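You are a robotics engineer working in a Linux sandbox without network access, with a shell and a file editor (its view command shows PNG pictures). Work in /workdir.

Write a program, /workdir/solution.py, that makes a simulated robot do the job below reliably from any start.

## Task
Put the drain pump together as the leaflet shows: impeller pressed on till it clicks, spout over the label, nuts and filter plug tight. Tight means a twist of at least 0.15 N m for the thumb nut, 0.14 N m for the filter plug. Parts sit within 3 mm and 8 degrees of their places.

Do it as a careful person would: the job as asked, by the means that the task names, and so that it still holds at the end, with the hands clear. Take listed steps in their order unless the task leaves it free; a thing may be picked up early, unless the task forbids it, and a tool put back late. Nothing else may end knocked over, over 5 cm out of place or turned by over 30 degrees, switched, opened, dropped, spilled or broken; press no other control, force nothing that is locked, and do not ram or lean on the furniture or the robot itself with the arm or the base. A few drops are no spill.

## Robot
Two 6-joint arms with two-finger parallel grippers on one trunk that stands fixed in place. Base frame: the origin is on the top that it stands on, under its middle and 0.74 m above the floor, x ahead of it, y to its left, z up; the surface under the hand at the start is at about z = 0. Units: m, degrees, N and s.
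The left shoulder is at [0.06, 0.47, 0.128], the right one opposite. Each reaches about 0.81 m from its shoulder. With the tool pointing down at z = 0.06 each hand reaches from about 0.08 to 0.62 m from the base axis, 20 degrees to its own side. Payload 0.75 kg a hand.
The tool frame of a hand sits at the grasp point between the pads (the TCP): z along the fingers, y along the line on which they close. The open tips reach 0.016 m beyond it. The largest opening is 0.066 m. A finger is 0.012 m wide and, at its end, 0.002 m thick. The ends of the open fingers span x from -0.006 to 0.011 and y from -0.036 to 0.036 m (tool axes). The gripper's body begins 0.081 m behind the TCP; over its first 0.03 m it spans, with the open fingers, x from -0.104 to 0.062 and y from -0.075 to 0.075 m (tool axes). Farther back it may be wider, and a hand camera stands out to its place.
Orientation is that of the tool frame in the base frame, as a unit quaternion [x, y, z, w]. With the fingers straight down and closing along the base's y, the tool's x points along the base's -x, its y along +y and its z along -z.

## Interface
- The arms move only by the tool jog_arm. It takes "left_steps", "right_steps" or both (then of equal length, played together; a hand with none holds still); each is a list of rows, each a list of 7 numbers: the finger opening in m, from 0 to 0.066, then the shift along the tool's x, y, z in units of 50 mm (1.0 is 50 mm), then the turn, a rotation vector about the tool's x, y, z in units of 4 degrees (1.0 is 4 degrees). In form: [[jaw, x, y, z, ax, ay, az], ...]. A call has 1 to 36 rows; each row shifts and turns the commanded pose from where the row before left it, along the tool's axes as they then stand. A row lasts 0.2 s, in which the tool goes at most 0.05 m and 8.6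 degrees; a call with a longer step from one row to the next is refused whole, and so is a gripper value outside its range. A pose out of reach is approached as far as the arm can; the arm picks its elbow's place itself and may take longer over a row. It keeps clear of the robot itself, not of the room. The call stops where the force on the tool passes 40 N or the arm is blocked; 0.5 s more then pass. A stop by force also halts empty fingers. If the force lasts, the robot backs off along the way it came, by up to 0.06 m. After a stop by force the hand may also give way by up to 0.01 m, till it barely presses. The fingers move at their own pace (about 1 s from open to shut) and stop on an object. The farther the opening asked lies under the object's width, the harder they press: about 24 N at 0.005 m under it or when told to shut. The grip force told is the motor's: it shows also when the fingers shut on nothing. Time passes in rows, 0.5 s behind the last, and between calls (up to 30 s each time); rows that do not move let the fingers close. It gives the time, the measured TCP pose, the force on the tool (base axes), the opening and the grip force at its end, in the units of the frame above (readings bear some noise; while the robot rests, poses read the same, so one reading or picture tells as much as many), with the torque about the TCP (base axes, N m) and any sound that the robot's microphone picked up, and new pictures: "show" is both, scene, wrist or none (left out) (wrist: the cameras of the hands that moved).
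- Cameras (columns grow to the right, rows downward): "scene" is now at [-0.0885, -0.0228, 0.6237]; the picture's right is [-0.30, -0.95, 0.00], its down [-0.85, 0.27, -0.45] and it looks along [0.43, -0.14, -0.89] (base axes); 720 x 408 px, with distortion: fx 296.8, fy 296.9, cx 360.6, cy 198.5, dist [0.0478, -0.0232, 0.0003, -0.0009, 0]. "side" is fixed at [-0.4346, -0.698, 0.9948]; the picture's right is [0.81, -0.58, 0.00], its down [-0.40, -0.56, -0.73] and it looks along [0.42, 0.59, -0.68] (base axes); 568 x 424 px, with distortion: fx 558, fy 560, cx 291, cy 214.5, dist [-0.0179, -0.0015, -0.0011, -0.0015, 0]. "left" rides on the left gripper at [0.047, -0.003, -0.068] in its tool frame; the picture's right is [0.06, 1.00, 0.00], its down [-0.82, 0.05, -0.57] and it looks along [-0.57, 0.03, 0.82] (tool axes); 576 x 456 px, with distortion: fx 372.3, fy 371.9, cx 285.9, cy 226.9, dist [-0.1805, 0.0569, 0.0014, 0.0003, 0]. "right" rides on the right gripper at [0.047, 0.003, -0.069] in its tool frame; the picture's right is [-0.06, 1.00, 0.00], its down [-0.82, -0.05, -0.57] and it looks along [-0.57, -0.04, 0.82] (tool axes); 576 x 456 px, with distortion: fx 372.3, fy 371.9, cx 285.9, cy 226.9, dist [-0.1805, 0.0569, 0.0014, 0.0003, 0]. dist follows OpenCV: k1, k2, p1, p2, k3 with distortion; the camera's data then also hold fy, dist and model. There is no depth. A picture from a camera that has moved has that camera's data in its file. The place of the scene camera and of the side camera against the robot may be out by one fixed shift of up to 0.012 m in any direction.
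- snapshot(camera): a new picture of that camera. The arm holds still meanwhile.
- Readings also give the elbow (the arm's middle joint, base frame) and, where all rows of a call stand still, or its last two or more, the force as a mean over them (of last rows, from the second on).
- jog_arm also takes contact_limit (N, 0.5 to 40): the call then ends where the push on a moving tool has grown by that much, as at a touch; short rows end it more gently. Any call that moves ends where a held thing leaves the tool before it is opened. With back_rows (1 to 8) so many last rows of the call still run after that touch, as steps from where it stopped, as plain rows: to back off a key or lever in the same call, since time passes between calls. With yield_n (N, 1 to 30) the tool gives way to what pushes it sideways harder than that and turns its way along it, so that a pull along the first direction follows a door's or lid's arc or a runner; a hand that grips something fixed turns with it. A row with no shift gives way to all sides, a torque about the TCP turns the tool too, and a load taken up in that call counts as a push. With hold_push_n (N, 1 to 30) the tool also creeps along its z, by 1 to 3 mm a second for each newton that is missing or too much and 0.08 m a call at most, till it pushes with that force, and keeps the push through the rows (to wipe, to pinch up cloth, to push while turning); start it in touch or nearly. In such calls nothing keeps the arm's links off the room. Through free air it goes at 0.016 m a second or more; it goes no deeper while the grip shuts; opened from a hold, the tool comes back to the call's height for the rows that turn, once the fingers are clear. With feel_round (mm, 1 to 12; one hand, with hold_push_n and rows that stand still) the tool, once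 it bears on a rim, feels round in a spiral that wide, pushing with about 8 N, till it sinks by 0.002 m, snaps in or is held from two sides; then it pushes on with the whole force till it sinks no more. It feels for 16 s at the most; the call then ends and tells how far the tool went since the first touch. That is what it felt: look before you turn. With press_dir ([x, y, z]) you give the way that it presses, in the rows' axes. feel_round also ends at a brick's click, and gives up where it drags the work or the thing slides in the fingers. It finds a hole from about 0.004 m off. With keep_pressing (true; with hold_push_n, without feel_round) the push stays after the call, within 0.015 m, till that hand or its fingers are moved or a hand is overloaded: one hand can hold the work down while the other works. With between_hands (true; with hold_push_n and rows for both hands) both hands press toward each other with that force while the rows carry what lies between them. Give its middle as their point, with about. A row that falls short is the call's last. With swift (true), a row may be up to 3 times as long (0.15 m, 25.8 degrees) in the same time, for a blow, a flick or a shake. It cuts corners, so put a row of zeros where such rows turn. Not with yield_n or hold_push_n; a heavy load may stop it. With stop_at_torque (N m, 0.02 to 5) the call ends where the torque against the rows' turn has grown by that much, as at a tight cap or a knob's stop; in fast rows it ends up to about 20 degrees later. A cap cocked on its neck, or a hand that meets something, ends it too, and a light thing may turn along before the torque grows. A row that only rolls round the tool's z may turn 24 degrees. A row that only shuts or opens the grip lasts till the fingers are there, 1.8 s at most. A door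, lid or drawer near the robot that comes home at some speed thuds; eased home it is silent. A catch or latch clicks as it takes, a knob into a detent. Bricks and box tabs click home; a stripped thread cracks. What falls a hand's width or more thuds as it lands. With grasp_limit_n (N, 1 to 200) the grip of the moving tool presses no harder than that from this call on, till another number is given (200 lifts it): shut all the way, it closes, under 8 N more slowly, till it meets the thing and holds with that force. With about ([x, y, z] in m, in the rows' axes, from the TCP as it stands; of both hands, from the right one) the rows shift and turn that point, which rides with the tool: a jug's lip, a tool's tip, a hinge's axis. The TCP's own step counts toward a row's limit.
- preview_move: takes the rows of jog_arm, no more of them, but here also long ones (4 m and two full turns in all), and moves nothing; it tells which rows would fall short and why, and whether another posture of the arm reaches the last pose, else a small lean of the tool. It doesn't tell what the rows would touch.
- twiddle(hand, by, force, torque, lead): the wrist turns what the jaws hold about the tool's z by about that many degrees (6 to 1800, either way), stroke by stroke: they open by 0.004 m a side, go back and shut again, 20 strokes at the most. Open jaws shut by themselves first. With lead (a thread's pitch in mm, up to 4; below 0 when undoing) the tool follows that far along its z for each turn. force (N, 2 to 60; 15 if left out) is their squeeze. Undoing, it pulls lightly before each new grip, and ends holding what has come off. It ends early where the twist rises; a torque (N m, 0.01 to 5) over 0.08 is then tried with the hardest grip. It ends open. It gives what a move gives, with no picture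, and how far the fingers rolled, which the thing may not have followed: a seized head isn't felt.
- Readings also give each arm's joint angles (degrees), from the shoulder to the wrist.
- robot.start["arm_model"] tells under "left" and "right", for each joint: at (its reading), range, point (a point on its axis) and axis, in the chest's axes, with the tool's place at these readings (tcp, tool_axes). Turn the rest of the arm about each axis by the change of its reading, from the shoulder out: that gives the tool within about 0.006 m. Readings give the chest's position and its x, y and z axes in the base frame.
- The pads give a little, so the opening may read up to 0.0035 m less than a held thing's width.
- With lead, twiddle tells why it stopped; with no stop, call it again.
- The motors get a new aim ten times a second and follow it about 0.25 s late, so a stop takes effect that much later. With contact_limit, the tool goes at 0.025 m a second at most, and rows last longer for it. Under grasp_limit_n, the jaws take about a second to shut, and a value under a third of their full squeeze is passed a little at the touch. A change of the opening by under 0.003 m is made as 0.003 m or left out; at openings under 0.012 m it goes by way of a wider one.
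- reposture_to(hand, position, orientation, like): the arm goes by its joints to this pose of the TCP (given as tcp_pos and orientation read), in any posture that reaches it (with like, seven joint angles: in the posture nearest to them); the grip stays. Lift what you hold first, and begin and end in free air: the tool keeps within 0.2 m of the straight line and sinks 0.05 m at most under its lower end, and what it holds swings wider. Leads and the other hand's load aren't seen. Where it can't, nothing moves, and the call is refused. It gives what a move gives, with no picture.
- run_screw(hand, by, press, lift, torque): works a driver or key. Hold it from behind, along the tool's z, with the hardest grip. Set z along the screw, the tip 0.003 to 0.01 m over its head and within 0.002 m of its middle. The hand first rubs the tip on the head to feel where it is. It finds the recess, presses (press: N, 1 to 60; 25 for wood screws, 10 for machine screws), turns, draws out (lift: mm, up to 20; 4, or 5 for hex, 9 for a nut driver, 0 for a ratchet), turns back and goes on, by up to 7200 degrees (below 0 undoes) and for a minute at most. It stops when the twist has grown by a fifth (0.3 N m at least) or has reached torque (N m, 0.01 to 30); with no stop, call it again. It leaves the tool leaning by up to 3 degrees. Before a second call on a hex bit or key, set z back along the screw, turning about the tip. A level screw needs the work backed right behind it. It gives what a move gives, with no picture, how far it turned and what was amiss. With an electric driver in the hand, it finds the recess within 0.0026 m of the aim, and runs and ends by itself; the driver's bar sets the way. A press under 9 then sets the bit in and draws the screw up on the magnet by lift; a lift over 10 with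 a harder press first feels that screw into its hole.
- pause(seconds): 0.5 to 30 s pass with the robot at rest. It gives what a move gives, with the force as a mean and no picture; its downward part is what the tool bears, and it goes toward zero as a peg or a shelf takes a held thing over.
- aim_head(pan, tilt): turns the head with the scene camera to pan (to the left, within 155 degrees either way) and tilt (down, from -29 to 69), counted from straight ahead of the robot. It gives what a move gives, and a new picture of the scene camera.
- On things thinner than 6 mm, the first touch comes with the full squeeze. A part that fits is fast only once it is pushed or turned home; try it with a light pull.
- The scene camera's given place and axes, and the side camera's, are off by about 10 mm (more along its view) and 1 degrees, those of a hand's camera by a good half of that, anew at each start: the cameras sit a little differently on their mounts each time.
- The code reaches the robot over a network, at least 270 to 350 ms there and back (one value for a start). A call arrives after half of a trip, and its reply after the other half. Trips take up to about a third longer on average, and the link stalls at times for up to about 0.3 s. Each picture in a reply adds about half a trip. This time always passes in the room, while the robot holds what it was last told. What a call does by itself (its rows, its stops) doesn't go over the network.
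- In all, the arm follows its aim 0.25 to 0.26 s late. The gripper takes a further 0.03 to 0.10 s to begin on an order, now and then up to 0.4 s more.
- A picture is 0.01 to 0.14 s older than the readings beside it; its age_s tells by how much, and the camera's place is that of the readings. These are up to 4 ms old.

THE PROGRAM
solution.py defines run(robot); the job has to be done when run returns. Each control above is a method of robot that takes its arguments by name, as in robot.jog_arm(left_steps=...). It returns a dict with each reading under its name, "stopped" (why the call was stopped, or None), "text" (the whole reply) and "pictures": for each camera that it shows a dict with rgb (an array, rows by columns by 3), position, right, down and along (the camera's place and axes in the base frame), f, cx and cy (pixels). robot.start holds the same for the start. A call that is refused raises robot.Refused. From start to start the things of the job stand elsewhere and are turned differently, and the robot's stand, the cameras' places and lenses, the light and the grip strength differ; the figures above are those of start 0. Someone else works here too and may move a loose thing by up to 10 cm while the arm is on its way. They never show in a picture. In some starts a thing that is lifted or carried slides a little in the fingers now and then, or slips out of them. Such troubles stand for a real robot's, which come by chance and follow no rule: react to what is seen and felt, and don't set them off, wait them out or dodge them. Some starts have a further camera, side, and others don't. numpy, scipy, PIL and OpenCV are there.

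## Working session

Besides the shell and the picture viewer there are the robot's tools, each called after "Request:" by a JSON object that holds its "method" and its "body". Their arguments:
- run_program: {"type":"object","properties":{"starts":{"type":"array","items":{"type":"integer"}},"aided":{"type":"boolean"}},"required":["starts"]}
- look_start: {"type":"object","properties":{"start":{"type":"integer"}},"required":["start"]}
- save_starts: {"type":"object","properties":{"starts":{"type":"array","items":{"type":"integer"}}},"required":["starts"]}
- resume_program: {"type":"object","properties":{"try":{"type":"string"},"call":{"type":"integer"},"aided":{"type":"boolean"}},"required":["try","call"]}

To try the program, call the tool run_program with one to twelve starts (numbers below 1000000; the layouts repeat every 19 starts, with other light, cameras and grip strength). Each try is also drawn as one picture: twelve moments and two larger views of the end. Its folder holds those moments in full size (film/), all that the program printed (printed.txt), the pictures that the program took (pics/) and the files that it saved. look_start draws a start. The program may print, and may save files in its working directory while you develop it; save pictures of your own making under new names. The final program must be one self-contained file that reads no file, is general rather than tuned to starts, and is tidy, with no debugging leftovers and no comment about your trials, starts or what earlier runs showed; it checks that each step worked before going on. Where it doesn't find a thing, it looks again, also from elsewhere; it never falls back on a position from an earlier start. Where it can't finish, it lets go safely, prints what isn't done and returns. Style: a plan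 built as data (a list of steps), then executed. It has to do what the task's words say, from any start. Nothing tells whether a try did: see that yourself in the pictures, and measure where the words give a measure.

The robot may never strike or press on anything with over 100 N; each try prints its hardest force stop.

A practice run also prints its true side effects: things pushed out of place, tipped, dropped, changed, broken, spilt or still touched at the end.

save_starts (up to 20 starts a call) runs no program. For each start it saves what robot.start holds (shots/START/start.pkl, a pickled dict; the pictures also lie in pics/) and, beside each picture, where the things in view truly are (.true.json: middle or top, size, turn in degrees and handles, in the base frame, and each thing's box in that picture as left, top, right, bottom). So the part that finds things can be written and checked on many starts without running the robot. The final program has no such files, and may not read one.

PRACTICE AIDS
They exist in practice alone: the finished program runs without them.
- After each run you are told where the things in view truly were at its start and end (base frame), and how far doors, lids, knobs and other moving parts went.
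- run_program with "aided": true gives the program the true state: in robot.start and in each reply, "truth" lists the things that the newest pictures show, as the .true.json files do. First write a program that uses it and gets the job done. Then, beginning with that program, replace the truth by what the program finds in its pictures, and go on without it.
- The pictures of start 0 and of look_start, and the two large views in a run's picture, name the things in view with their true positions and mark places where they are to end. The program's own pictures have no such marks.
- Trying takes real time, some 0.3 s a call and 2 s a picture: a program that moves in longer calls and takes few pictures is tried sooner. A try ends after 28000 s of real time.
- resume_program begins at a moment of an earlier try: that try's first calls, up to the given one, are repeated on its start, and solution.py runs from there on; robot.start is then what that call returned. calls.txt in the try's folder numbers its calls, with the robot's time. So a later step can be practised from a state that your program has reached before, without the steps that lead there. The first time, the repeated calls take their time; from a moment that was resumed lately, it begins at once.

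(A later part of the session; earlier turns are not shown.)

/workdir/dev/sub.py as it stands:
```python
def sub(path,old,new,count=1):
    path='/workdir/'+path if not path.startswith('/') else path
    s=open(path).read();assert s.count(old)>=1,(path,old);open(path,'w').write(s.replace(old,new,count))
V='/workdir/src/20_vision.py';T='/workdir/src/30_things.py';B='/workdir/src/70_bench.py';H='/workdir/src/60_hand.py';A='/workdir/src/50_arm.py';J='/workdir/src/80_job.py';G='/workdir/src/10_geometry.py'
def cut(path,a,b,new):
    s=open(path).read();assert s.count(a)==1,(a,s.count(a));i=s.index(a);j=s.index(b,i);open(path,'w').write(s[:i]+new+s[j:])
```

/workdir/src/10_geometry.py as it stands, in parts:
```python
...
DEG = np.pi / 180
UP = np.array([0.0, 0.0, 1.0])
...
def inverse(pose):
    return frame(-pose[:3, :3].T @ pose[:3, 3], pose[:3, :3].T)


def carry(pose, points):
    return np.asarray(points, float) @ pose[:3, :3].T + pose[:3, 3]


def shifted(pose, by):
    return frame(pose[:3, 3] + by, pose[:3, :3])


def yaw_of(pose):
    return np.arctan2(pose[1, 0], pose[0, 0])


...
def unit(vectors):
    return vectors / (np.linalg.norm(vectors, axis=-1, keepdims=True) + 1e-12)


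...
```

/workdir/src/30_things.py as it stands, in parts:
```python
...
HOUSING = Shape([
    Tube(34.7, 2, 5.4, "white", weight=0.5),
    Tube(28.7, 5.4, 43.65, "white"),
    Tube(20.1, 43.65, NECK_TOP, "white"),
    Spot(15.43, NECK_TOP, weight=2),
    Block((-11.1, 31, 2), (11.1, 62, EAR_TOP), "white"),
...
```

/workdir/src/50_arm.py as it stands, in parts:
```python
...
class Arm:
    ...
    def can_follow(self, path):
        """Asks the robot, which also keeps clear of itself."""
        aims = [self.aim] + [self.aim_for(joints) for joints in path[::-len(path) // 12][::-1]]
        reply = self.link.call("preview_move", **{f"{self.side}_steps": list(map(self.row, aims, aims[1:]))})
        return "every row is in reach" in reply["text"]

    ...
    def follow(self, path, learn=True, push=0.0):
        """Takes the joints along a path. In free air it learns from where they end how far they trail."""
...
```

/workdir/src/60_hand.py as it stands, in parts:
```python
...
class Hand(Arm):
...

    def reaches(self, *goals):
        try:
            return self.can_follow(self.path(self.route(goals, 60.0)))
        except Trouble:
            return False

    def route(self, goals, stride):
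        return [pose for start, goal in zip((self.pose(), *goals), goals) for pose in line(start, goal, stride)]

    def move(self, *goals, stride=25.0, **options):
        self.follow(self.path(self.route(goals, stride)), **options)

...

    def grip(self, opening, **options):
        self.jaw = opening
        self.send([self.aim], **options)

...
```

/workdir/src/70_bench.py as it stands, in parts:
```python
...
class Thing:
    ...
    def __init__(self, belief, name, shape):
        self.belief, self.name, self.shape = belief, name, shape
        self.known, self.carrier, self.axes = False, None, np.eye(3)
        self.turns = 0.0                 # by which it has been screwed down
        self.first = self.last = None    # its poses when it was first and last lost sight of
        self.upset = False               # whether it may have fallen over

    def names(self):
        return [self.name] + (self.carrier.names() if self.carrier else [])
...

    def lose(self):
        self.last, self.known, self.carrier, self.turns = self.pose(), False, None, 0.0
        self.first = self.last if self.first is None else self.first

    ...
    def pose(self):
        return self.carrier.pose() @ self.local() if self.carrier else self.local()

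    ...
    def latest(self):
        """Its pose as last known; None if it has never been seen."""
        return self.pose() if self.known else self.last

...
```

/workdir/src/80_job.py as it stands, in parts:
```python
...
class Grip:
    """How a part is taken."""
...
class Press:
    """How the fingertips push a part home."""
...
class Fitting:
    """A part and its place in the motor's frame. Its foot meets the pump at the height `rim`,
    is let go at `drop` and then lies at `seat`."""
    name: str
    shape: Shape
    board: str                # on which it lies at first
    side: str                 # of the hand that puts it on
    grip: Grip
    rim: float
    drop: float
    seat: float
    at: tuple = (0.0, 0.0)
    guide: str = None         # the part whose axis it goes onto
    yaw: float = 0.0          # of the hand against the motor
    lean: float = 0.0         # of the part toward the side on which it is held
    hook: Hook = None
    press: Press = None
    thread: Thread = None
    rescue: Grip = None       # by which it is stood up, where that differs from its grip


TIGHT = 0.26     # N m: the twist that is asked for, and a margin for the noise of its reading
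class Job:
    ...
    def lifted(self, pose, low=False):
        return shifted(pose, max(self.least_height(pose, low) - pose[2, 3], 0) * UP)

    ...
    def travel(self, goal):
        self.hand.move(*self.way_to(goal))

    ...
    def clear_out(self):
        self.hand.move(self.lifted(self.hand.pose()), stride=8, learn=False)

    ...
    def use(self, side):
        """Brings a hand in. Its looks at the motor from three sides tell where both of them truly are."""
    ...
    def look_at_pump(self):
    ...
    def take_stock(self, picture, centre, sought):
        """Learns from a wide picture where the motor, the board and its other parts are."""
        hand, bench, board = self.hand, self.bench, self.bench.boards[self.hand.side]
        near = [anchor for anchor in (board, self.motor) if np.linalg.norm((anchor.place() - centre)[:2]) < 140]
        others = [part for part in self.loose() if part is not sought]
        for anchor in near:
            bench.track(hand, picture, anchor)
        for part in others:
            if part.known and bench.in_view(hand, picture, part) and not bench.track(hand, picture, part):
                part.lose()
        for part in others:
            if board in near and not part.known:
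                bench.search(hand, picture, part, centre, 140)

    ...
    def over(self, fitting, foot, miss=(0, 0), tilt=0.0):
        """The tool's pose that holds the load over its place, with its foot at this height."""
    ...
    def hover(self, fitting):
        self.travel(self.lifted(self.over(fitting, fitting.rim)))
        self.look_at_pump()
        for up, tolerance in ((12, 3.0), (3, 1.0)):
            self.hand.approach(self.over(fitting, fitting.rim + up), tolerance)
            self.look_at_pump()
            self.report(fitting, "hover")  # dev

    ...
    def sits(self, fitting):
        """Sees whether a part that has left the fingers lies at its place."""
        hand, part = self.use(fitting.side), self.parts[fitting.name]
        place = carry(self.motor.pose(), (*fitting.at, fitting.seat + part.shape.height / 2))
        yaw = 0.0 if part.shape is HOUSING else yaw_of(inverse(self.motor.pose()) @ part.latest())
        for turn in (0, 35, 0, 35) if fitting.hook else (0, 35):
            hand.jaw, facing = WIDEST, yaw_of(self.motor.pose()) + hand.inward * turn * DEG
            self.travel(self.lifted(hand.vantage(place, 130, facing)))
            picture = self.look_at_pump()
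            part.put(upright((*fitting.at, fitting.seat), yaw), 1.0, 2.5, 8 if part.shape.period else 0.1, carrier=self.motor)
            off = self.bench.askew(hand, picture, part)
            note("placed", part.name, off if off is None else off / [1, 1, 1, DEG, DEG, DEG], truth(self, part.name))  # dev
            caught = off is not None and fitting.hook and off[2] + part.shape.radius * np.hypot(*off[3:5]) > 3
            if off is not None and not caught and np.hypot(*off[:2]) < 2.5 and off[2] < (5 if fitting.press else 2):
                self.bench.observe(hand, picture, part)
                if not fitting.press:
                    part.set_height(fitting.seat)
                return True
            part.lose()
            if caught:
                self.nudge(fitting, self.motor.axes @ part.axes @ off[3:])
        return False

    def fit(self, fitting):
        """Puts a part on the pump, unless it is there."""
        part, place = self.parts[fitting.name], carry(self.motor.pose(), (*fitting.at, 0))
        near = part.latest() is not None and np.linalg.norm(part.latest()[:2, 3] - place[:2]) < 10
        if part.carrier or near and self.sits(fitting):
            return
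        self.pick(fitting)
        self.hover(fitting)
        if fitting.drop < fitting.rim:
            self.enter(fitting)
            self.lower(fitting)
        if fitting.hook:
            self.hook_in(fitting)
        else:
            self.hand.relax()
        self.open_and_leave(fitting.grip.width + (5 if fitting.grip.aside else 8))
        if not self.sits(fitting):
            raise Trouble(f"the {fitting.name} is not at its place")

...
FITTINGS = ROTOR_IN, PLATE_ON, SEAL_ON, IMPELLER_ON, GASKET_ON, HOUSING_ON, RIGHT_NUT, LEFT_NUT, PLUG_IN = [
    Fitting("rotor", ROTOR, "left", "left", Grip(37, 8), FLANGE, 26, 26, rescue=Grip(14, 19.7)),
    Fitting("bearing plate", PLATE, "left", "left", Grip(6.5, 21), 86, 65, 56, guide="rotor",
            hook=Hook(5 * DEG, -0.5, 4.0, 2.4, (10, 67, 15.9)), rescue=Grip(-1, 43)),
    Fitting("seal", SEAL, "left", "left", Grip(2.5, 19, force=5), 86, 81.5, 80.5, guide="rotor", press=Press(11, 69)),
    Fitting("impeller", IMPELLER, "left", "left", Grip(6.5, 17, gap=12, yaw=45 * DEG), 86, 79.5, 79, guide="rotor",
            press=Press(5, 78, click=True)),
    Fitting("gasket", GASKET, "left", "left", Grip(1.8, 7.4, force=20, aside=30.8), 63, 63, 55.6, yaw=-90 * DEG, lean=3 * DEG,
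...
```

```bash
cd /workdir; awk '/=== step 8/{p=1} p' runs/043_start54/log.txt | grep -E 'TROUBLE|identify|stance|set down|grip|pick' | cut -c1-190 | head -90
```

```text
[677] stance 0 of 807 cost 0.00 crowding 0 at [ 123.86 -306.39   30.7 ] z [ 0.  0. -1.] x [-1.  0.  0.]
[677] pick left nut [ 120.06 -306.38   11.  ] tilt 0.00 TRUE rel [  6. -46.] z [70. 85.] yaw -71.0 tilt 0
[693] grip 23.80 27.80 [ 2.91  0.31 20.49]
[699] stance 34 of 348 cost 2.74 crowding 0 at [298.38  -0.63  22.98] z [ 0.    0.28 -0.96] x [-0.   -0.96 -0.28]
[706] set down left nut [303.99  -1.07   1.63] tilt 15.89
[744] TROUBLE run the left nut down the left nut is out of reach
[786] stance 156 of 807 cost 14.95 crowding 0 at [305.98  -8.52  19.08] z [-0.    0.45 -0.89] x [-0.01  0.89  0.45]
[786] pick left nut [305.92   0.63  -0.51] tilt 0.00 TRUE rel [  6. -46.] z [70. 85.] yaw -71.0 tilt 0
[802] grip 23.80 28.40 [ 0.36  0.23 20.66]
[808] stance 0 of 348 cost 0.64 crowding 0 at [ 239.03 -293.4    28.84] z [-0.23 -0.41 -0.88] x [-0.44 -0.76  0.47]
[815] set down left nut [ 231.94 -301.3    11.56] tilt 1.60
[820] stance 0 of 807 cost 0.00 crowding 0 at [ 234.63 -301.88   30.62] z [ 0.  0. -1.] x [-1.  0.  0.]
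[820] pick left nut [ 230.83 -301.87   10.92] tilt 0.00 TRUE rel [  6. -46.] z [70. 85.] yaw -71.0 tilt 0
[834] grip 22.40 28.10 [ 3.75  1.35 19.39]
[840] stance 27 of 348 cost 2.24 crowding 1 at [298.22   1.15  21.46] z [ 0.    0.21 -0.98] x [-0.   -0.98 -0.21]
[847] set down left nut [300.2    3.87   0.7 ] tilt 11.80
[886] stance 123 of 807 cost 14.95 crowding 0 at [301.14  -5.33  19.2 ] z [-0.01  0.45 -0.89] x [-0.01  0.89  0.45]
[886] pick left nut [301.01   3.82  -0.39] tilt 0.00 TRUE rel [  6. -46.] z [70. 85.] yaw -71.0 tilt 0
[908] grip 22.40 27.80 [-2.23 -0.81 23.35]
[914] stance 0 of 348 cost 0.10 crowding 0 at [ 243.56 -301.43   33.05] z [-0.47  0.   -0.88] x [-0.88  0.    0.47]
[921] set down left nut [ 236.92 -298.53   11.33] tilt 0.89
[926] stance 0 of 807 cost 0.00 crowding 0 at [ 240.19 -298.9    30.64] z [ 0.  0. -1.] x [-1. -0.  0.]
[926] pick left nut [ 236.39 -298.9    10.94] tilt 0.00 TRUE rel [  6. -46.] z [70. 85.] yaw -71.0 tilt 0
[944] grip 22.40 27.80 [ 4.08  0.2  19.08]
[950] stance 26 of 348 cost 2.27 crowding 1 at [298.38   1.42  21.37] z [ 0.    0.21 -0.98] x [-0.   -0.98 -0.21]
[957] set down left nut [299.85  -0.19   0.8 ] tilt 12.07
[996] stance 33 of 807 cost 12.45 crowding 0 at [300.71  -5.35  17.72] z [-0.    0.31 -0.95] x [-0.01  0.95  0.31]
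[996] pick left nut [300.67   1.26  -0.33] tilt 0.00 TRUE rel [  6. -46.] z [70. 85.] yaw -71.0 tilt 0
[1016] grip 22.40 27.50 [ 0.98  0.79 19.22]
[1022] stance 0 of 348 cost 0.48 crowding 0 at [ 240.29 -298.75   29.64] z [-0.24 -0.14 -0.96] x [-0.83 -0.48  0.28]
[1029] set down left nut [ 235.36 -302.5    11.51] tilt 2.08
[1034] stance 0 of 807 cost 0.26 crowding 0 at [ 238.85 -303.79   30.61] z [ 0.  0. -1.] x [-0.97  0.26  0.  ]
[1034] pick left nut [ 235.18 -302.81   10.91] tilt 0.00 TRUE rel [  6. -46.] z [70. 85.] yaw -71.0 tilt 0
[1048] grip 22.40 28.40 [ 3.35  0.09 20.14]
[1054] stance 14 of 348 cost 2.75 crowding 0 at [298.31  -0.23  22.56] z [ 0.    0.28 -0.96] x [-0.   -0.96 -0.28]
[1061] set down left nut [297.97   2.     1.26] tilt 16.23
[1061] TROUBLE run the left nut down the left nut does not stand up
[1103] stance 113 of 807 cost 15.19 crowding 0 at [299.22   3.42  23.07] z [-0.02  0.31 -0.95] x [ 0.06 -0.95 -0.31]
[1103] pick left nut [299.2    3.73  -0.19] tilt 0.00 TRUE rel [  6. -46.] z [70. 85.] yaw -71.0 tilt 0
[1123] grip 22.40 27.70 [ 6.53  0.05 21.16]
[1129] stance 0 of 348 cost 1.00 crowding 0 at [ 235.18 -301.41   33.39] z [ 0.    0.28 -0.96] x [-0.   -0.96 -0.28]
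[1136] set down left nut [ 235.69 -302.7    11.66] tilt 2.16
[1141] stance 0 of 807 cost 0.00 crowding 0 at [ 239.21 -301.9    30.73] z [ 0.  0. -1.] x [-1. -0.  0.]
[1141] pick left nut [ 235.41 -301.9    11.03] tilt 0.00 TRUE rel [  6. -46.] z [70. 85.] yaw -71.0 tilt 0
[1163] grip 22.40 28.20 [ 3.57  0.21 18.81]
[1169] stance 25 of 348 cost 2.77 crowding 1 at [298.23  -6.67  19.55] z [-0.    0.28 -0.96] x [-0.    0.96  0.28]
[1171] TROUBLE run the left nut down the left nut has slipped out of the fingers
[1191] identify left nut [ 246. -236.   18.] [ 246. -236.   18.] tilt 1.14 score 0.67 merit 0.66
[1192] stance 0 of 807 cost 0.26 crowding 0 at [ 249.88 -235.22   29.99] z [ 0.  0. -1.] x [-0.97 -0.26  0.  ]
[1192] pick left nut [ 246.21 -236.21   10.29] tilt 0.00 TRUE rel [  6. -46.] z [70. 85.] yaw -71.0 tilt 0
[1208] grip 22.40 28.40 [ 3.53 -0.31 18.54]
[1214] stance 14 of 348 cost 2.74 crowding 1 at [298.13  -7.18  19.  ] z [-0.    0.28 -0.96] x [-0.    0.96  0.28]
[1216] TROUBLE run the left nut down the left nut has slipped out of the fingers
[1235] identify left nut [ 253. -191.   18.] [ 253. -191.   18.] tilt 0.53 score 0.64 merit 0.68
[1236] stance 0 of 807 cost 0.79 crowding 0 at [ 255.9  -187.9    30.39] z [ 0.  0. -1.] x [-0.71 -0.71  0.  ]
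[1236] pick left nut [ 253.21 -190.59   10.69] tilt 0.00 TRUE rel [  6. -46.] z [70. 85.] yaw -71.0 tilt 0
[1256] grip 22.40 27.80 [ 4.32  0.61 19.61]
[1262] stance 25 of 348 cost 2.73 crowding 1 at [298.14  -7.84  20.24] z [-0.    0.28 -0.96] x [-0.    0.96  0.28]
[1269] set down left nut [294.93   1.39   4.04] tilt 16.19
[1308] stance 123 of 807 cost 15.27 crowding 1.74 at [295.68   2.34  19.82] z [-0.11  0.44 -0.89] x [ 0.21 -0.87 -0.45]
[1308] pick left nut [295.44   3.33  -0.55] tilt 0.00 TRUE rel [  6. -46.] z [70. 85.] yaw -71.0 tilt 0
[1334] grip 23.40 28.20 [ 9.37  1.58 18.38]
[1340] stance 0 of 348 cost 1.60 crowding 0 at [ 236.02 -301.62   31.86] z [-0.47 -0.   -0.88] x [ 0.88  0.   -0.47]
[1347] set down left nut [ 235.48 -296.77   11.66] tilt 0.88
[1352] stance 0 of 807 cost 0.52 crowding 0 at [ 238.02 -299.24   30.64] z [ 0.  0. -1.] x [-0.87  0.5   0.  ]
[1352] pick left nut [ 234.73 -297.34   10.94] tilt 0.00 TRUE rel [  6. -46.] z [70. 85.] yaw -71.0 tilt 0
[1368] grip 23.40 28.10 [ 5.24 -0.62 19.11]
[1374] stance 41 of 348 cost 5.01 crowding 0 at [303.69  -9.72  17.34] z [-0.29  0.51 -0.81] x [-0.4   0.7   0.59]
[1381] set down left nut [296.7    4.48   4.49] tilt 35.78
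[1412] identify left nut [296.   7.   9.] [295.   8.   7.] tilt 2.40 score 0.80 merit 0.36
[1432] stance 104 of 807 cost 16.19 crowding 1 at [296.16   6.48  24.46] z [-0.01  0.31 -0.95] x [ 0.02 -0.95 -0.31]
[1432] pick left nut [296.14   7.41  -0.69] tilt 0.00 TRUE rel [  6. -46.] z [70. 85.] yaw -71.0 tilt 0
[1454] grip 23.80 28.20 [ 6.72 -0.12 23.55]
[1460] stance 0 of 348 cost 0.49 crowding 0 at [ 234.19 -302.09   35.65] z [ 0.3   0.17 -0.94] x [-0.81 -0.47 -0.34]
[1467] set down left nut [ 234.75 -299.31   11.39] tilt 1.83
[1472] stance 0 of 807 cost 0.00 crowding 0 at [ 238.94 -299.03   30.73] z [ 0.  0. -1.] x [-1. -0.  0.]
[1472] pick left nut [ 235.14 -299.03   11.03] tilt 0.00 TRUE rel [  6. -46.] z [70. 85.] yaw -71.0 tilt 0
[1492] grip 22.40 27.90 [ 4.85  0.4  19.77]
[1498] stance 12 of 348 cost 2.25 crowding 1 at [298.34   2.05  22.04] z [ 0.    0.21 -0.98] x [-0.   -0.98 -0.21]
[1505] set down left nut [295.18   3.71   0.79] tilt 11.85
[1544] stance 70 of 807 cost 15.27 crowding 1 at [296.02   3.38  20.16] z [-0.07  0.45 -0.89] x [ 0.14 -0.88 -0.45]
[1544] pick left nut [295.86   4.39  -0.21] tilt 0.00 TRUE rel [  6. -46.] z [70. 85.] yaw -71.0 tilt 0
[1562] grip 23.20 27.90 [ 7.46 -0.24 17.82]
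[1568] stance 0 of 348 cost 0.61 crowding 0 at [ 233.97 -301.02   31.09] z [ 0.35 -0.2  -0.91] x [-0.79  0.46 -0.41]
[1575] set down left nut [ 234.84 -300.62   10.62] tilt 3.16
[1575] TROUBLE run the left nut down the left nut does not stand up
[1583] stance 0 of 807 cost 0.79 crowding 0 at [ 237.26 -298.17   30.69] z [ 0.  0. -1.] x [-0.71 -0.71  0.  ]
[1583] pick left nut [ 234.57 -300.86   10.99] tilt 0.00 TRUE rel [  6. -46.] z [70. 85.] yaw -71.0 tilt 0
[1599] grip 23.60 28.20 [ 3.54  0.56 17.97]
[1605] stance 22 of 348 cost 3.76 crowding 0 at [298.4   -7.42  18.96] z [-0.    0.41 -0.91] x [-0.    0.91  0.41]
```

```bash
cd /workdir; awk '/^\[1605\]/{p=1} p' runs/043_start54/log.txt | cut -c1-190 | head -24; python3 - <<'EOF'
import pickle
s,c=pickle.load(open('/workdir/runs/043_start54/rec.pkl','rb'))
for k in range(len(c)-22,len(c)):
    n,a,r=c[k]
    if 'left_tcp_pos' in r and n!='pause': print(k,n,r['left_tcp_pos'],r['left_orientation'],r['left_joint angles'])
print(s['arm_model']['left']['range'])
EOF
```

```text
[1605] stance 22 of 348 cost 3.76 crowding 0 at [298.4   -7.42  18.96] z [-0.    0.41 -0.91] x [-0.    0.91  0.41]
[1608] held left nut q 0.57 0.58 score 0.57 0.57
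[1608]    slip [-0.23 -0.05  0.39  0.03 -0.03  0.05] guise [-0.   -0.05 -0.17 -1.24 -0.15 -0.  ]  
[1612] set down left nut [293.64   2.43   2.77] tilt 24.00
[1619] fingers left 0.87 [-0.44 -0.37 -4.76]
[1619] see motor q 0.83 seen 1.00 d [ 0.13  0.12 -0.45 -0.16  0.21 -0.21] 
[1623] fingers left 0.98 [-0.44 -0.37 -4.76]
[1623] see motor q 0.61 seen 1.00 d [ 0.07 -0.85 -0.39 -0.15 -0.6  -0.03] 
[1627] fingers left 0.94 [-0.43 -0.38 -4.76]
[1627] see motor q 0.86 seen 0.92 d [ 0.38  0.51 -0.25  0.   -0.11 -0.16] 
[1627] TROUBLE run the left nut down the left arm cannot reach a pose
[1629] TROUBLE run the left nut down the left arm cannot reach a pose
[1631] TROUBLE run the left nut down the left arm cannot reach a pose
[1633] TROUBLE take the hand clear the left arm cannot reach a pose
[1638] TROUBLE take the hand clear the left arm cannot reach a pose
[1640] TROUBLE take the hand clear the left arm cannot reach a pose
[1642] TROUBLE take the hand clear the left arm cannot reach a pose
[1644] TROUBLE take the hand clear the left arm cannot reach a pose
[1646] TROUBLE take the hand clear the left arm cannot reach a pose
[1648] TROUBLE take the hand clear the left arm cannot reach a pose
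[1650] TROUBLE take the hand clear the left arm cannot reach a pose
1628 jog_arm [0.1767, -0.0079, 0.1624] [0.317, 0.922, 0.07, -0.212] [70.7, 51.2, 0.0, 24.8, 17.0, 124.8, 39.8]
1629 jog_arm [0.1766, -0.0078, 0.1599] [0.317, 0.921, 0.072, -0.213] [70.7, 51.2, 0.0, 25.3, 17.0, 124.5, 39.8]
1630 jog_arm [0.1766, -0.0078, 0.1599] [0.317, 0.921, 0.072, -0.213] [70.7, 51.2, 0.0, 25.3, 17.0, 124.5, 39.8]
1631 jog_arm [0.1767, -0.0085, 0.1616] [0.317, 0.922, 0.069, -0.211] [70.7, 51.2, 0.0, 24.9, 16.9, 124.5, 39.9]
1632 jog_arm [0.1767, -0.0083, 0.1613] [0.316, 0.922, 0.07, -0.211] [70.7, 51.2, 0.0, 24.9, 16.9, 124.6, 39.9]
1633 jog_arm [0.1772, -0.0084, 0.1672] [0.317, 0.923, 0.067, -0.208] [70.7, 51.5, 0.0, 23.2, 17.0, 125.6, 40.2]
1634 jog_arm [0.1772, -0.0087, 0.1668] [0.317, 0.923, 0.066, -0.208] [70.7, 51.5, 0.0, 23.3, 17.0, 125.4, 40.2]
1635 jog_arm [0.1768, -0.0083, 0.1663] [0.317, 0.923, 0.068, -0.21] [70.7, 51.5, 0.0, 23.4, 17.2, 125.5, 40.3]
1636 jog_arm [0.1772, -0.0089, 0.1628] [0.315, 0.923, 0.07, -0.211] [70.7, 51.9, 0.0, 23.3, 17.1, 125.5, 40.4]
1637 jog_arm [0.1772, -0.0089, 0.1628] [0.315, 0.923, 0.07, -0.211] [70.7, 51.9, 0.0, 23.3, 17.1, 125.5, 40.4]
1638 jog_arm [0.1771, -0.0091, 0.1632] [0.315, 0.923, 0.069, -0.21] [70.7, 51.9, 0.0, 23.2, 17.1, 125.4, 40.4]
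1639 jog_arm [0.1771, -0.0091, 0.1632] [0.315, 0.923, 0.069, -0.21] [70.7, 51.9, 0.0, 23.2, 17.1, 125.4, 40.4]
1640 jog_arm [0.1771, -0.0091, 0.1632] [0.315, 0.923, 0.069, -0.21] [70.7, 51.9, 0.0, 23.2, 17.1, 125.4, 40.4]
1641 jog_arm [0.1771, -0.0091, 0.1632] [0.315, 0.923, 0.069, -0.21] [70.7, 51.9, 0.0, 23.2, 17.1, 125.4, 40.4]
1642 jog_arm [0.1771, -0.0091, 0.1632] [0.315, 0.923, 0.069, -0.21] [70.7, 51.9, 0.0, 23.2, 17.1, 125.4, 40.4]
1643 jog_arm [0.1771, -0.0091, 0.1632] [0.315, 0.923, 0.069, -0.21] [70.7, 51.9, 0.0, 23.2, 17.1, 125.4, 40.4]
1644 jog_arm [0.1771, -0.0091, 0.1632] [0.315, 0.923, 0.069, -0.21] [70.7, 51.9, 0.0, 23.2, 17.1, 125.4, 40.4]
1645 jog_arm [0.1771, -0.0091, 0.1632] [0.315, 0.923, 0.069, -0.21] [70.7, 51.9, 0.0, 23.2, 17.1, 125.4, 40.4]
1646 jog_arm [0.1771, -0.0091, 0.1632] [0.315, 0.923, 0.069, -0.21] [70.7, 51.9, 0.0, 23.2, 17.1, 125.4, 40.4]
1647 jog_arm [0.1771, -0.0091, 0.1632] [0.315, 0.923, 0.069, -0.21] [70.7, 51.9, 0.0, 23.2, 17.1, 125.4, 40.4]
1648 jog_arm [0.1771, -0.0091, 0.1632] [0.315, 0.923, 0.069, -0.21] [70.7, 51.9, 0.0, 23.2, 17.1, 125.4, 40.4]
1649 jog_arm [0.1771, -0.0091, 0.1632] [0.315, 0.923, 0.069, -0.21] [70.7, 51.9, 0.0, 23.2, 17.1, 125.4, 40.4]
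[[-175.0, 175.0], [-104.0, 70.0], [0.0, 0.0], [2.0, 178.0], [-175.0, 175.0], [-105.0, 126.0], [-175.0, 175.0]]
```

```bash
cd /workdir; for p in 'bearing plate' seal impeller gasket housing 'right nut' 'left nut' 'filter plug'; do echo "-- $p"; cat runs/043_start*/log.txt | grep "placed $p" | sed -E 's/.*placed [a-z ]+//; s/ TRUE.* z / z /; s/yaw.*tilt/t/' | cut -c1-64 | paste - - ; done; grep -c nudged runs/043_start*/log.txt | tr '\n' ' '
```

```text
-- bearing plate
[ 0.19 -0.04  0.6  -0.32 -0.2   0.  ] z [56. 69.] t 0	[ 0.36 -0.15  0.24 -0.11 -0.41  0.  ] z [56. 69.] t 0
[ 0.06 -0.35  0.02 -0.33 -0.59 -0.  ] z [56. 69.] t 0	[ 0.11 -0.24  0.21  0.09 -0.54  0.  ] z [56. 69.] t 0
[ 0.1  -0.39  0.34  0.17 -0.33 -0.  ] z [56. 69.] t 0	[ 0.12  0.57  0.14 -0.73 -0.05  0.  ] z [56. 69.] t 0
[ 0.14  0.21  0.31  0.07 -0.45  0.  ] z [56. 69.] t 0	[ 0.14 -0.09  0.7  -0.2  -0.39  0.  ] z [56. 69.] t 0
[-0.06 -0.12  0.57 -0.08 -0.57  0.  ] z [56. 69.] t 0	[-0.43 -0.15  0.15  0.57 -1.   -0.  ] z [56. 69.] t 0
-- seal
[ 0.3  -0.51  1.59 -0.27  1.32  0.  ] z [84. 93.] t 0	[-0.28 -0.16  1.45  0.12 -0.39  0.  ] z [83. 93.] t 2
[-0.01 -0.01  1.05  0.56  0.24  0.  ] z [84. 93.] t 1	[ 0.33 -1.09  1.52  0.67  1.38  0.  ] z [84. 93.] t 0
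[-0.22 -0.41  1.79 -0.02  1.23  0.  ] z [84. 93.] t 1	[-0.21 -0.09  1.61  0.12 -0.51 -0.  ] z [83. 93.] t 3
[-0.04  0.1   1.32 -0.12  0.2   0.  ] z [83. 93.] t 1	[ 0.14  0.62  1.61 -0.16  1.51  0.  ] z [84. 93.] t 0
[-0.11  1.07  1.03  0.05 -0.12  0.  ] z [83. 93.] t 2	[-0.46 -0.4   1.98  2.17 -0.13 -0.  ] z [83. 94.] t 3
-- impeller
[ 0.82 -0.36 -1.18  3.83  0.93  0.04] z [79. 93.] t 0	[ 0.64  0.15 -1.19  3.    0.59 -0.01] z [79. 93.] t 0
[ 0.42  1.06 -2.39  0.37  4.87  0.25] z [79. 93.] t 0	[ 0.6  -0.5  -1.35 -3.19  0.58 -0.37] z [79. 93.] t 0
[ 0.53 -0.77 -0.89  0.92  0.35 -0.37] z [79. 93.] t 0	[-0.35 -0.35 -1.02 -1.66  0.56 -0.2 ] z [79. 93.] t 0
[ 0.77  0.15 -0.92  1.86  0.41 -0.47] z [79. 93.] t 0	[ 0.14  0.54 -1.02 -0.98  1.09 -0.34] z [79. 93.] t 0
[-0.05  0.29 -1.76 -4.52 -0.1  -1.5 ] z [79. 93.] t 0	[-0.05 -0.41 -0.79 -0.31  0.02  0.99] z [79. 93.] t 0
-- gasket
[-1.18 -0.26 -0.23  0.37  0.08 -0.  ] z [56. 62.] t 0	[-1.08  0.1  -0.23  0.27  0.25  0.  ] z [56. 62.] t 0
[-0.79  0.44 -0.05 -0.27 -0.24 -0.  ] z [56. 62.] t 0	[-1.22 -0.29 -0.11 -0.06 -0.15 -0.  ] z [56. 62.] t 0
[-1.13 -0.33 -0.17 -0.14  0.01 -0.  ] z [56. 62.] t 0	[-1.1  -0.06 -0.34  0.25 -0.02 -0.  ] z [56. 62.] t 0
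[-1.18 -0.31  0.28 -0.56  0.05 -0.  ] z [56. 62.] t 0	[-0.8   0.5  -0.02 -0.12 -0.03 -0.  ] z [56. 62.] t 0
[-2.7  -0.38  3.08 -0.16 -5.3   0.  ] z [56. 68.] t 5	[ 0.75 -0.07  0.14 -0.1   0.21  0.  ] z [56. 62.] t 0
[-1.23 -0.42 -0.09  0.06  0.03 -0.  ] z [56. 62.] t 0	
-- housing
[-0.38 -1.18 -0.83 -0.74  0.23 -0.12] z [ 62. 128.] t 0	[-0.5   1.49 -1.17  0.31  0.3   0.35] z [ 62. 128.] t 0
[-0.86 -0.45 -0.87  0.33 -0.15  0.12] z [ 62. 128.] t 0	[-0.63 -0.72 -0.62 -0.44  0.1   1.28] z [ 62. 128.] t 0
[ 0.24 -0.11 -0.82 -0.42  0.07 -0.3 ] z [ 62. 128.] t 0	[ 0.34  1.08 -0.95 -0.12  0.33  0.34] z [ 62. 128.] t 0
[ 0.16  1.24 -0.94  0.07  0.31  0.44] z [ 62. 128.] t 0	[-1.03 -0.36 -0.95 -0.4   0.24  0.17] z [ 62. 128.] t 0
[ 0.23 -0.57 -0.82 -0.42  0.2   0.4 ] z [ 62. 128.] t 0	[-0.21 -1.52 -1.25 -0.39  0.17  0.1 ] z [ 62. 128.] t 0
-- right nut
[-0.18  0.22 -0.15 -1.52  0.76  0.  ] z [75. 90.] t 0	[ 0.13  0.73 -1.25  4.95 -2.3   0.  ] z [75. 90.] t 0
[-0.24  0.09  0.41 -1.07 -1.3   0.  ] z [75. 90.] t 0	[-0.39  0.16 -1.76  3.96  3.7   0.  ] z [75. 90.] t 0
[-0.02  0.3  -1.2   5.04 -1.26  0.  ] z [75. 90.] t 0	[-0.1   0.22 -1.9   4.74  2.74  0.  ] z [75. 90.] t 0
[-0.45  0.29  0.81 -0.23 -0.26  0.  ] z [75. 90.] t 0	[-0.19  0.52 -1.37  5.31 -0.45  0.  ] z [75. 90.] t 0
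[-0.51  0.33 -0.87 -0.25  1.3   0.  ] z [75. 90.] t 0	[-0.18  0.82 -1.45  5.56 -0.63 -0.01] z [75. 90.] t 0
-- left nut
[-0.24  0.16 -0.6   1.06  0.08 -0.  ] z [70. 85.] t 0	[-0.21 -0.1   0.21  1.83 -0.03  0.  ] z [75. 90.] t 0
[-0.03  0.54 -0.5   1.72 -1.63  0.  ] z [75. 90.] t 0	[-0.41 -0.88 -1.29 -6.12  1.48 -0.  ] z [75. 90.] t 0
[ 0.17 -0.5   0.35 -0.59 -0.5  -0.  ] z [70. 85.] t 0	[-0.26 -0.72 -1.37 -5.81  0.2   0.01] z [75. 90.] t 0
[ 0.08 -0.61 -1.65 -4.75 -4.15  0.01] z [70. 85.] t 0	[-0.4  -0.08 -2.52 -5.36  0.77  0.01] z [75. 90.] t 0
[-0.16 -0.59  0.87  0.3   0.28  0.  ] z [75. 90.] t 0	
-- filter plug
[-0.32  1.23  0.12  0.51  0.62  0.  ] z [108. 150.] t 0	[ 1.17  0.08 -0.65  0.27  0.58 -0.  ] z [108. 150.] t 0
[ 0.37  0.88 -0.47  0.04 -0.04 -0.  ] z [108. 150.] t 0	[ 0.12  0.63 -0.53  0.26  0.51 -0.  ] z [108. 150.] t 0
[ 0.24  0.02 -0.21  0.59  0.71  0.  ] z [108. 150.] t 0	[ 1.88  0.02 -0.72  0.25 -0.23 -0.  ] z [108. 150.] t 0
[ 0.46  1.19 -0.47  0.3   0.15  0.  ] z [108. 150.] t 0	[-0.77 -0.24 -0.17  0.22  0.86  0.  ] z [108. 150.] t 0
[-0.46  1.   -0.64  0.07  0.75  0.  ] z [108. 150.] t 0	
runs/043_start47/log.txt:0 runs/043_start48/log.txt:0 runs/043_start49/log.txt:0 runs/043_start50/log.txt:0 runs/043_start51/log.txt:0 runs/043_start52/log.txt:0 runs/043_start53/log.txt:0 runs/043_start54/log.txt:0 runs/043_start55/log.txt:0 runs/043_start56/log.txt:0 runs/043_start57/log.txt:1 runs/043_start58/log.txt:0 
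```

```bash
cd /workdir
awk '/=== step 8/{p=1} p' runs/043_start56/log.txt | grep -E 'TROUBLE|identify|stance|set down|grip|pick|MISSED|search' | cut -c1-150 | head -24; awk '/=== step 8/{p=1} p' runs/043_start50/log.txt | grep -E 'TROUBLE|identify|stance|set down|grip|pick|MISSED|search' | cut -c1-150 | head -20; grep -H "set down left nut" runs/043_start*/log.txt | grep -v start54 | cut -c14-90
```

```text
[649] stance 0 of 807 cost 0.79 crowding 0 at [  91.33 -183.23   30.68] z [ 0.  0. -1.] x [-0.82 -0.57  0.  ]
[649] pick left nut [  88.21 -185.4    10.98] tilt 0.00 TRUE rel [  1. -47.] z [70. 85.] yaw 17.0 tilt 0
[663] grip 24.00 26.60 [ 4.45  0.28 20.22]
[669] stance 0 of 348 cost 0.01 crowding 0 at [253.    -0.08  20.46] z [ 0.  0. -1.] x [-1.  0.  0.]
[676] set down left nut [249.24  -0.36  -0.34] tilt 0.43
[696] stance 0 of 807 cost 0.00 crowding 0 at [253.33  -0.19  19.72] z [ 0.  0. -1.] x [-1.    0.04  0.  ]
[696] pick left nut [249.54  -0.04   0.02] tilt 0.00 TRUE rel [  1. -47.] z [70. 85.] yaw 17.0 tilt 0
[699] see motor q 0.00 seen 0.00 d [0. 0. 0. 0. 0. 0.] MISSED
[699] see left nut q 0.02 seen 1.00 d [-0.11 -0.12  0.22  0.   -0.01  0.  ] MISSED
[699] see left nut q 0.03 seen 1.00 d [ 1.5  -2.04 -0.    0.01  0.01  0.01] MISSED
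[699] see left nut q 0.06 seen 0.38 d [-34.73 -18.34   0.24   0.01  -0.01   0.  ] MISSED
[699] TROUBLE run the left nut down the left nut is not where it was
[706] search left nut ['0.76@[295. -83.]', '0.33@[182.  66.]', '0.32@[182.  34.]', '0.19@[116.  32.]']
[710] search left nut ['0.77@[296. -83.]', '0.26@[131.  86.]', '0.27@[192.  46.]', '0.26@[192.  57.]']
[714] search left nut ['0.78@[295. -83.]', '0.24@[147.  51.]', '0.20@[160. 133.]']
[718] search left nut ['0.24@[127. 139.]', '0.19@[133. 139.]', '0.35@[303. 196.]', '0.32@[303. 196.]']
[722] search left nut ['0.37@[176.  -7.]', '0.37@[209.  41.]', '0.29@[172.  49.]']
[726] search left nut ['0.46@[151.  -9.]', '0.19@[235. 155.]', '0.17@[235. 169.]', '0.22@[136. 139.]']
[738] identify left nut [172. -64.  19.] [174. -83.  25.] tilt 86.08 score 0.29 merit -0.10
[742] search left nut ['0.34@[293. 179.]', '0.27@[321. 205.]', '0.29@[334. 201.]', '0.32@[332. 184.]']
[746] search left nut ['0.19@[235. 157.]', '0.21@[237. 193.]', '0.26@[237. 216.]', '0.31@[239. 268.]']
[750] search left nut ['0.16@[234. 265.]', '0.30@[298. 216.]', '0.28@[298. 217.]', '0.19@[233. 355.]']
[754] search left nut ['0.21@[241. 311.]', '0.27@[238. 330.]', '0.34@[ 32. 358.]', '0.23@[ 18. 355.]']
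[766] identify left nut [154. -18.  66.] [154. -18.  66.] tilt 124.49 score 0.08 merit -0.12
[620] stance 0 of 807 cost 0.00 crowding 0 at [  97.94 -249.96   30.66] z [ 0.  0. -1.] x [-1.   -0.05  0.  ]
[620] pick left nut [  94.14 -250.13   10.96] tilt 0.00 TRUE rel [ 16. -44.] z [69. 84.] yaw -138.0 tilt 0
[623] see left nut q 0.00 seen 1.00 d [0. 0. 0. 0. 0. 0.] MISSED
[623] see left nut q 0.00 seen 1.00 d [0. 0. 0. 0. 0. 0.] MISSED
[623] see left nut q 0.08 seen 0.77 d [ 19.51 -31.35   0.2    0.02   0.01   0.  ] MISSED
[623] TROUBLE run the left nut down the left nut is not where it was
[630] search left nut ['0.73@[ 186. -213.]', '0.18@[  36. -201.]', '0.17@[  37. -231.]', '0.17@[  40. -271.]']
[631] stance 0 of 807 cost 1.05 crowding 0 at [ 187.82 -216.27   30.64] z [ 0.  0. -1.] x [-0.54  0.84  0.  ]
[631] pick left nut [ 185.76 -213.07   10.94] tilt 0.00 TRUE rel [ 16. -44.] z [69. 84.] yaw -138.0 tilt 0
[647] grip 22.40 32.90 [ 3.43 -0.2  19.33]
[653] stance 0 of 348 cost 0.01 crowding 0 at [248.05  -0.09  19.76] z [ 0.  0. -1.] x [-1.  0.  0.]
[660] set down left nut [244.76  -1.86  -1.2 ] tilt 0.22
[680] stance 0 of 807 cost 0.00 crowding 0 at [249.25  -1.56  19.6 ] z [ 0.  0. -1.] x [-1. -0.  0.]
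[680] pick left nut [245.45  -1.58  -0.1 ] tilt 0.00 TRUE rel [ 16. -44.] z [69. 84.] yaw -138.0 tilt 0
[683] see motor q 0.52 seen 0.04 d [ 0.22  0.83 -0.02  0.04 -0.02  0.11] MISSED
[686] see motor q 0.84 seen 0.05 d [ 0.61 -0.07  0.01 -0.    0.    0.22] MISSED
[694] see motor q 0.93 seen 0.05 d [0.89 0.12 0.09 0.01 0.   0.06] MISSED
[698] grip 22.40 32.80 [ 3.73  0.26 19.44]
[1073] stance 0 of 807 cost 0.00 crowding 0 at [  97.94 -129.75   59.69] z [ 0.  0. -1.] x [-1.   -0.05  0.  ]
[1073] pick filter plug [  94.15 -129.93   13.99] tilt 0.00 TRUE rel [ -45. -170.] z [15. 57.] yaw 2.0 tilt 0
t47/log.txt:[685] set down left nut [246.    -0.73   0.67] tilt 0.70
t49/log.txt:[630] set down left nut [244.9   -0.24   0.17] tilt 0.23
t50/log.txt:[660] set down left nut [244.76  -1.86  -1.2 ] tilt 0.22
t51/log.txt:[650] set down left nut [244.99  -1.25  -0.86] tilt 0.56
t52/log.txt:[679] set down left nut [233.09  -0.29  -1.54] tilt 0.66
t53/log.txt:[710] set down left nut [251.71  -3.97  -0.97] tilt 0.31
t56/log.txt:[676] set down left nut [249.24  -0.36  -0.34] tilt 0.43
t56/log.txt:[941] set down left nut [246.85  -0.14   1.02] tilt 4.12
t57/log.txt:[753] set down left nut [298.28  -1.43  -0.07] tilt 3.79
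t58/log.txt:[752] set down left nut [227.71   1.57  -0.83] tilt 0.35
```

```bash
cd /workdir; cat > /tmp/p.py <<'EOF'
exec(open('/workdir/dev/sub.py').read())
# reach margins and climbing at the end of the reach
sub(H,'''    def reaches(self, *goals):
        try:
            return self.can_follow(self.path(self.route(goals, 60.0)))
        except Trouble:
            return False
''','''    def solves(self, pose):
        with suppress(Trouble):
            return bool(self.path([pose]))
        return False

    def reaches(self, *goals):
        """Whether the arm gets through these poses, and ends with room to spare in its joints."""
        with suppress(Trouble):
            path = self.path(self.route(goals, 60.0))
            return np.abs(self.limits.T - path[-1]).min() > 3 * DEG and self.can_follow(path)
        return False
''')
sub(H,'''    def grip(self, opening, **options):''','''    def climb(self, height):
        """Goes up to a height; at the end of its reach, the arm also draws back toward the shoulder."""
        poses = [self.pose()]
        homeward = unit((self.points[0] - poses[0][:3, 3]) * (1, 1, 0))
        while len(poses) == 1 or poses[-1][2, 3] < height - 0.1:
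            higher = [shifted(poses[-1], min(8, height - poses[-1][2, 3]) * UP + back * homeward) for back in range(0, 60, 6)]
            poses.append(next(filter(self.solves, higher), higher[0]))
        self.follow(self.path(poses[1:]), learn=False)

    def grip(self, opening, **options):''')
sub(J,'''        self.hand.move(self.lifted(self.hand.pose()), stride=8, learn=False)''','''        self.hand.climb(self.lifted(self.hand.pose())[2, 3])''')
# judging a part at its place
sub(J,'''    rescue: Grip = None       # by which it is stood up, where that differs from its grip
''','''    rescue: Grip = None       # by which it is stood up, where that differs from its grip
    play: float = 2.5         # by which the camera may see it above its seat
''')
sub(J,'''np.hypot(*off[:2]) < 2.5 and off[2] < (5 if fitting.press else 2):''','''np.hypot(*off[:2]) < 3.2 and off[2] < fitting.play:''')
sub(J,'''FLANGE, 26, 26, rescue=Grip(14, 19.7)),''','''FLANGE, 26, 26, rescue=Grip(14, 19.7), play=10),''')
sub(J,'''guide="rotor", press=Press(11, 69)),''','''guide="rotor",
            press=Press(11, 69), play=5),''')
sub(J,'''press=Press(5, 78, click=True)),''','''press=Press(5, 78, click=True), play=5),''')
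sub(J,'''        hand, part = self.use(fitting.side), self.parts[fitting.name]
        place = carry(self.motor.pose(), (*fitting.at, fitting.seat + part.shape.height / 2))
        yaw = 0.0 if part.shape is HOUSING else yaw_of(inverse(self.motor.pose()) @ part.latest())''','''        hand, part = self.use(fitting.side), self.parts[fitting.name]
        place, last = carry(self.motor.pose(), (*fitting.at, fitting.seat + part.shape.height / 2)), part.latest()
        yaw = 0.0 if part.shape is HOUSING else yaw_of(inverse(self.motor.pose()) @ last)''')
sub(J,'''            part.lose()
            if caught:''','''            part.lose(last)
            if caught:''')
sub(B,'''    def lose(self):
        self.last, self.known, self.carrier, self.turns = self.pose(), False, None, 0.0''','''    def lose(self, last=None):
        self.last, self.known, self.carrier, self.turns = self.pose() if last is None else last, False, None, 0.0''')
sub(J,'''        """Puts a part on the pump, unless it is there."""
        part, place = self.parts[fitting.name], carry(self.motor.pose(), (*fitting.at, 0))
        near = part.latest() is not None and np.linalg.norm(part.latest()[:2, 3] - place[:2]) < 10
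        if part.carrier or near and self.sits(fitting):
            return
''','''        """Puts a part on the pump, unless it is there."""
        part = self.parts[fitting.name]
        if part.carrier or part.brought and not part.known and self.sits(fitting):
            return
''')
sub(J,'''        self.travel(self.lifted(self.over(fitting, fitting.rim)))
        self.look_at_pump()
''','''        self.travel(self.lifted(self.over(fitting, fitting.rim)))
        self.parts[fitting.name].brought = True
        self.look_at_pump()
''')
sub(B,'''        self.upset = False               # whether it may have fallen over
''','''        self.upset = False               # whether it may have fallen over
        self.brought = False             # whether it has been over its place on the pump
''')
EOF
python3 /tmp/p.py; grep -n "def set_down" -A 36 src/80_job.py | head -5; grep -n "set_down" src/*.py
```

```text
352:    def set_down(self, spot):
353-        """Lays the load down, as nearly upright as the hand can turn it."""
354-        hand, part, floor, stances = self.hand, self.hand.load, self.bench.ground(spot), []
355-        for yaw, lean in product(range(-180, 180, 30), range(-56, 57, 4)):
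356-            tool = upright((0, 0, 0), yaw * DEG) @ frame(axes=rotation((0, lean * DEG, 0))) @ DOWN
src/80_job.py:352:    def set_down(self, spot):
src/80_job.py:379:                self.set_down(self.bench.free_spot(self.hand.side))
src/80_job.py:382:                self.set_down(np.array([x + np.copysign(108, 215 - x), 0, 0]))
src/80_job.py:636:            self.set_down(self.bench.free_spot(hand.side))
```

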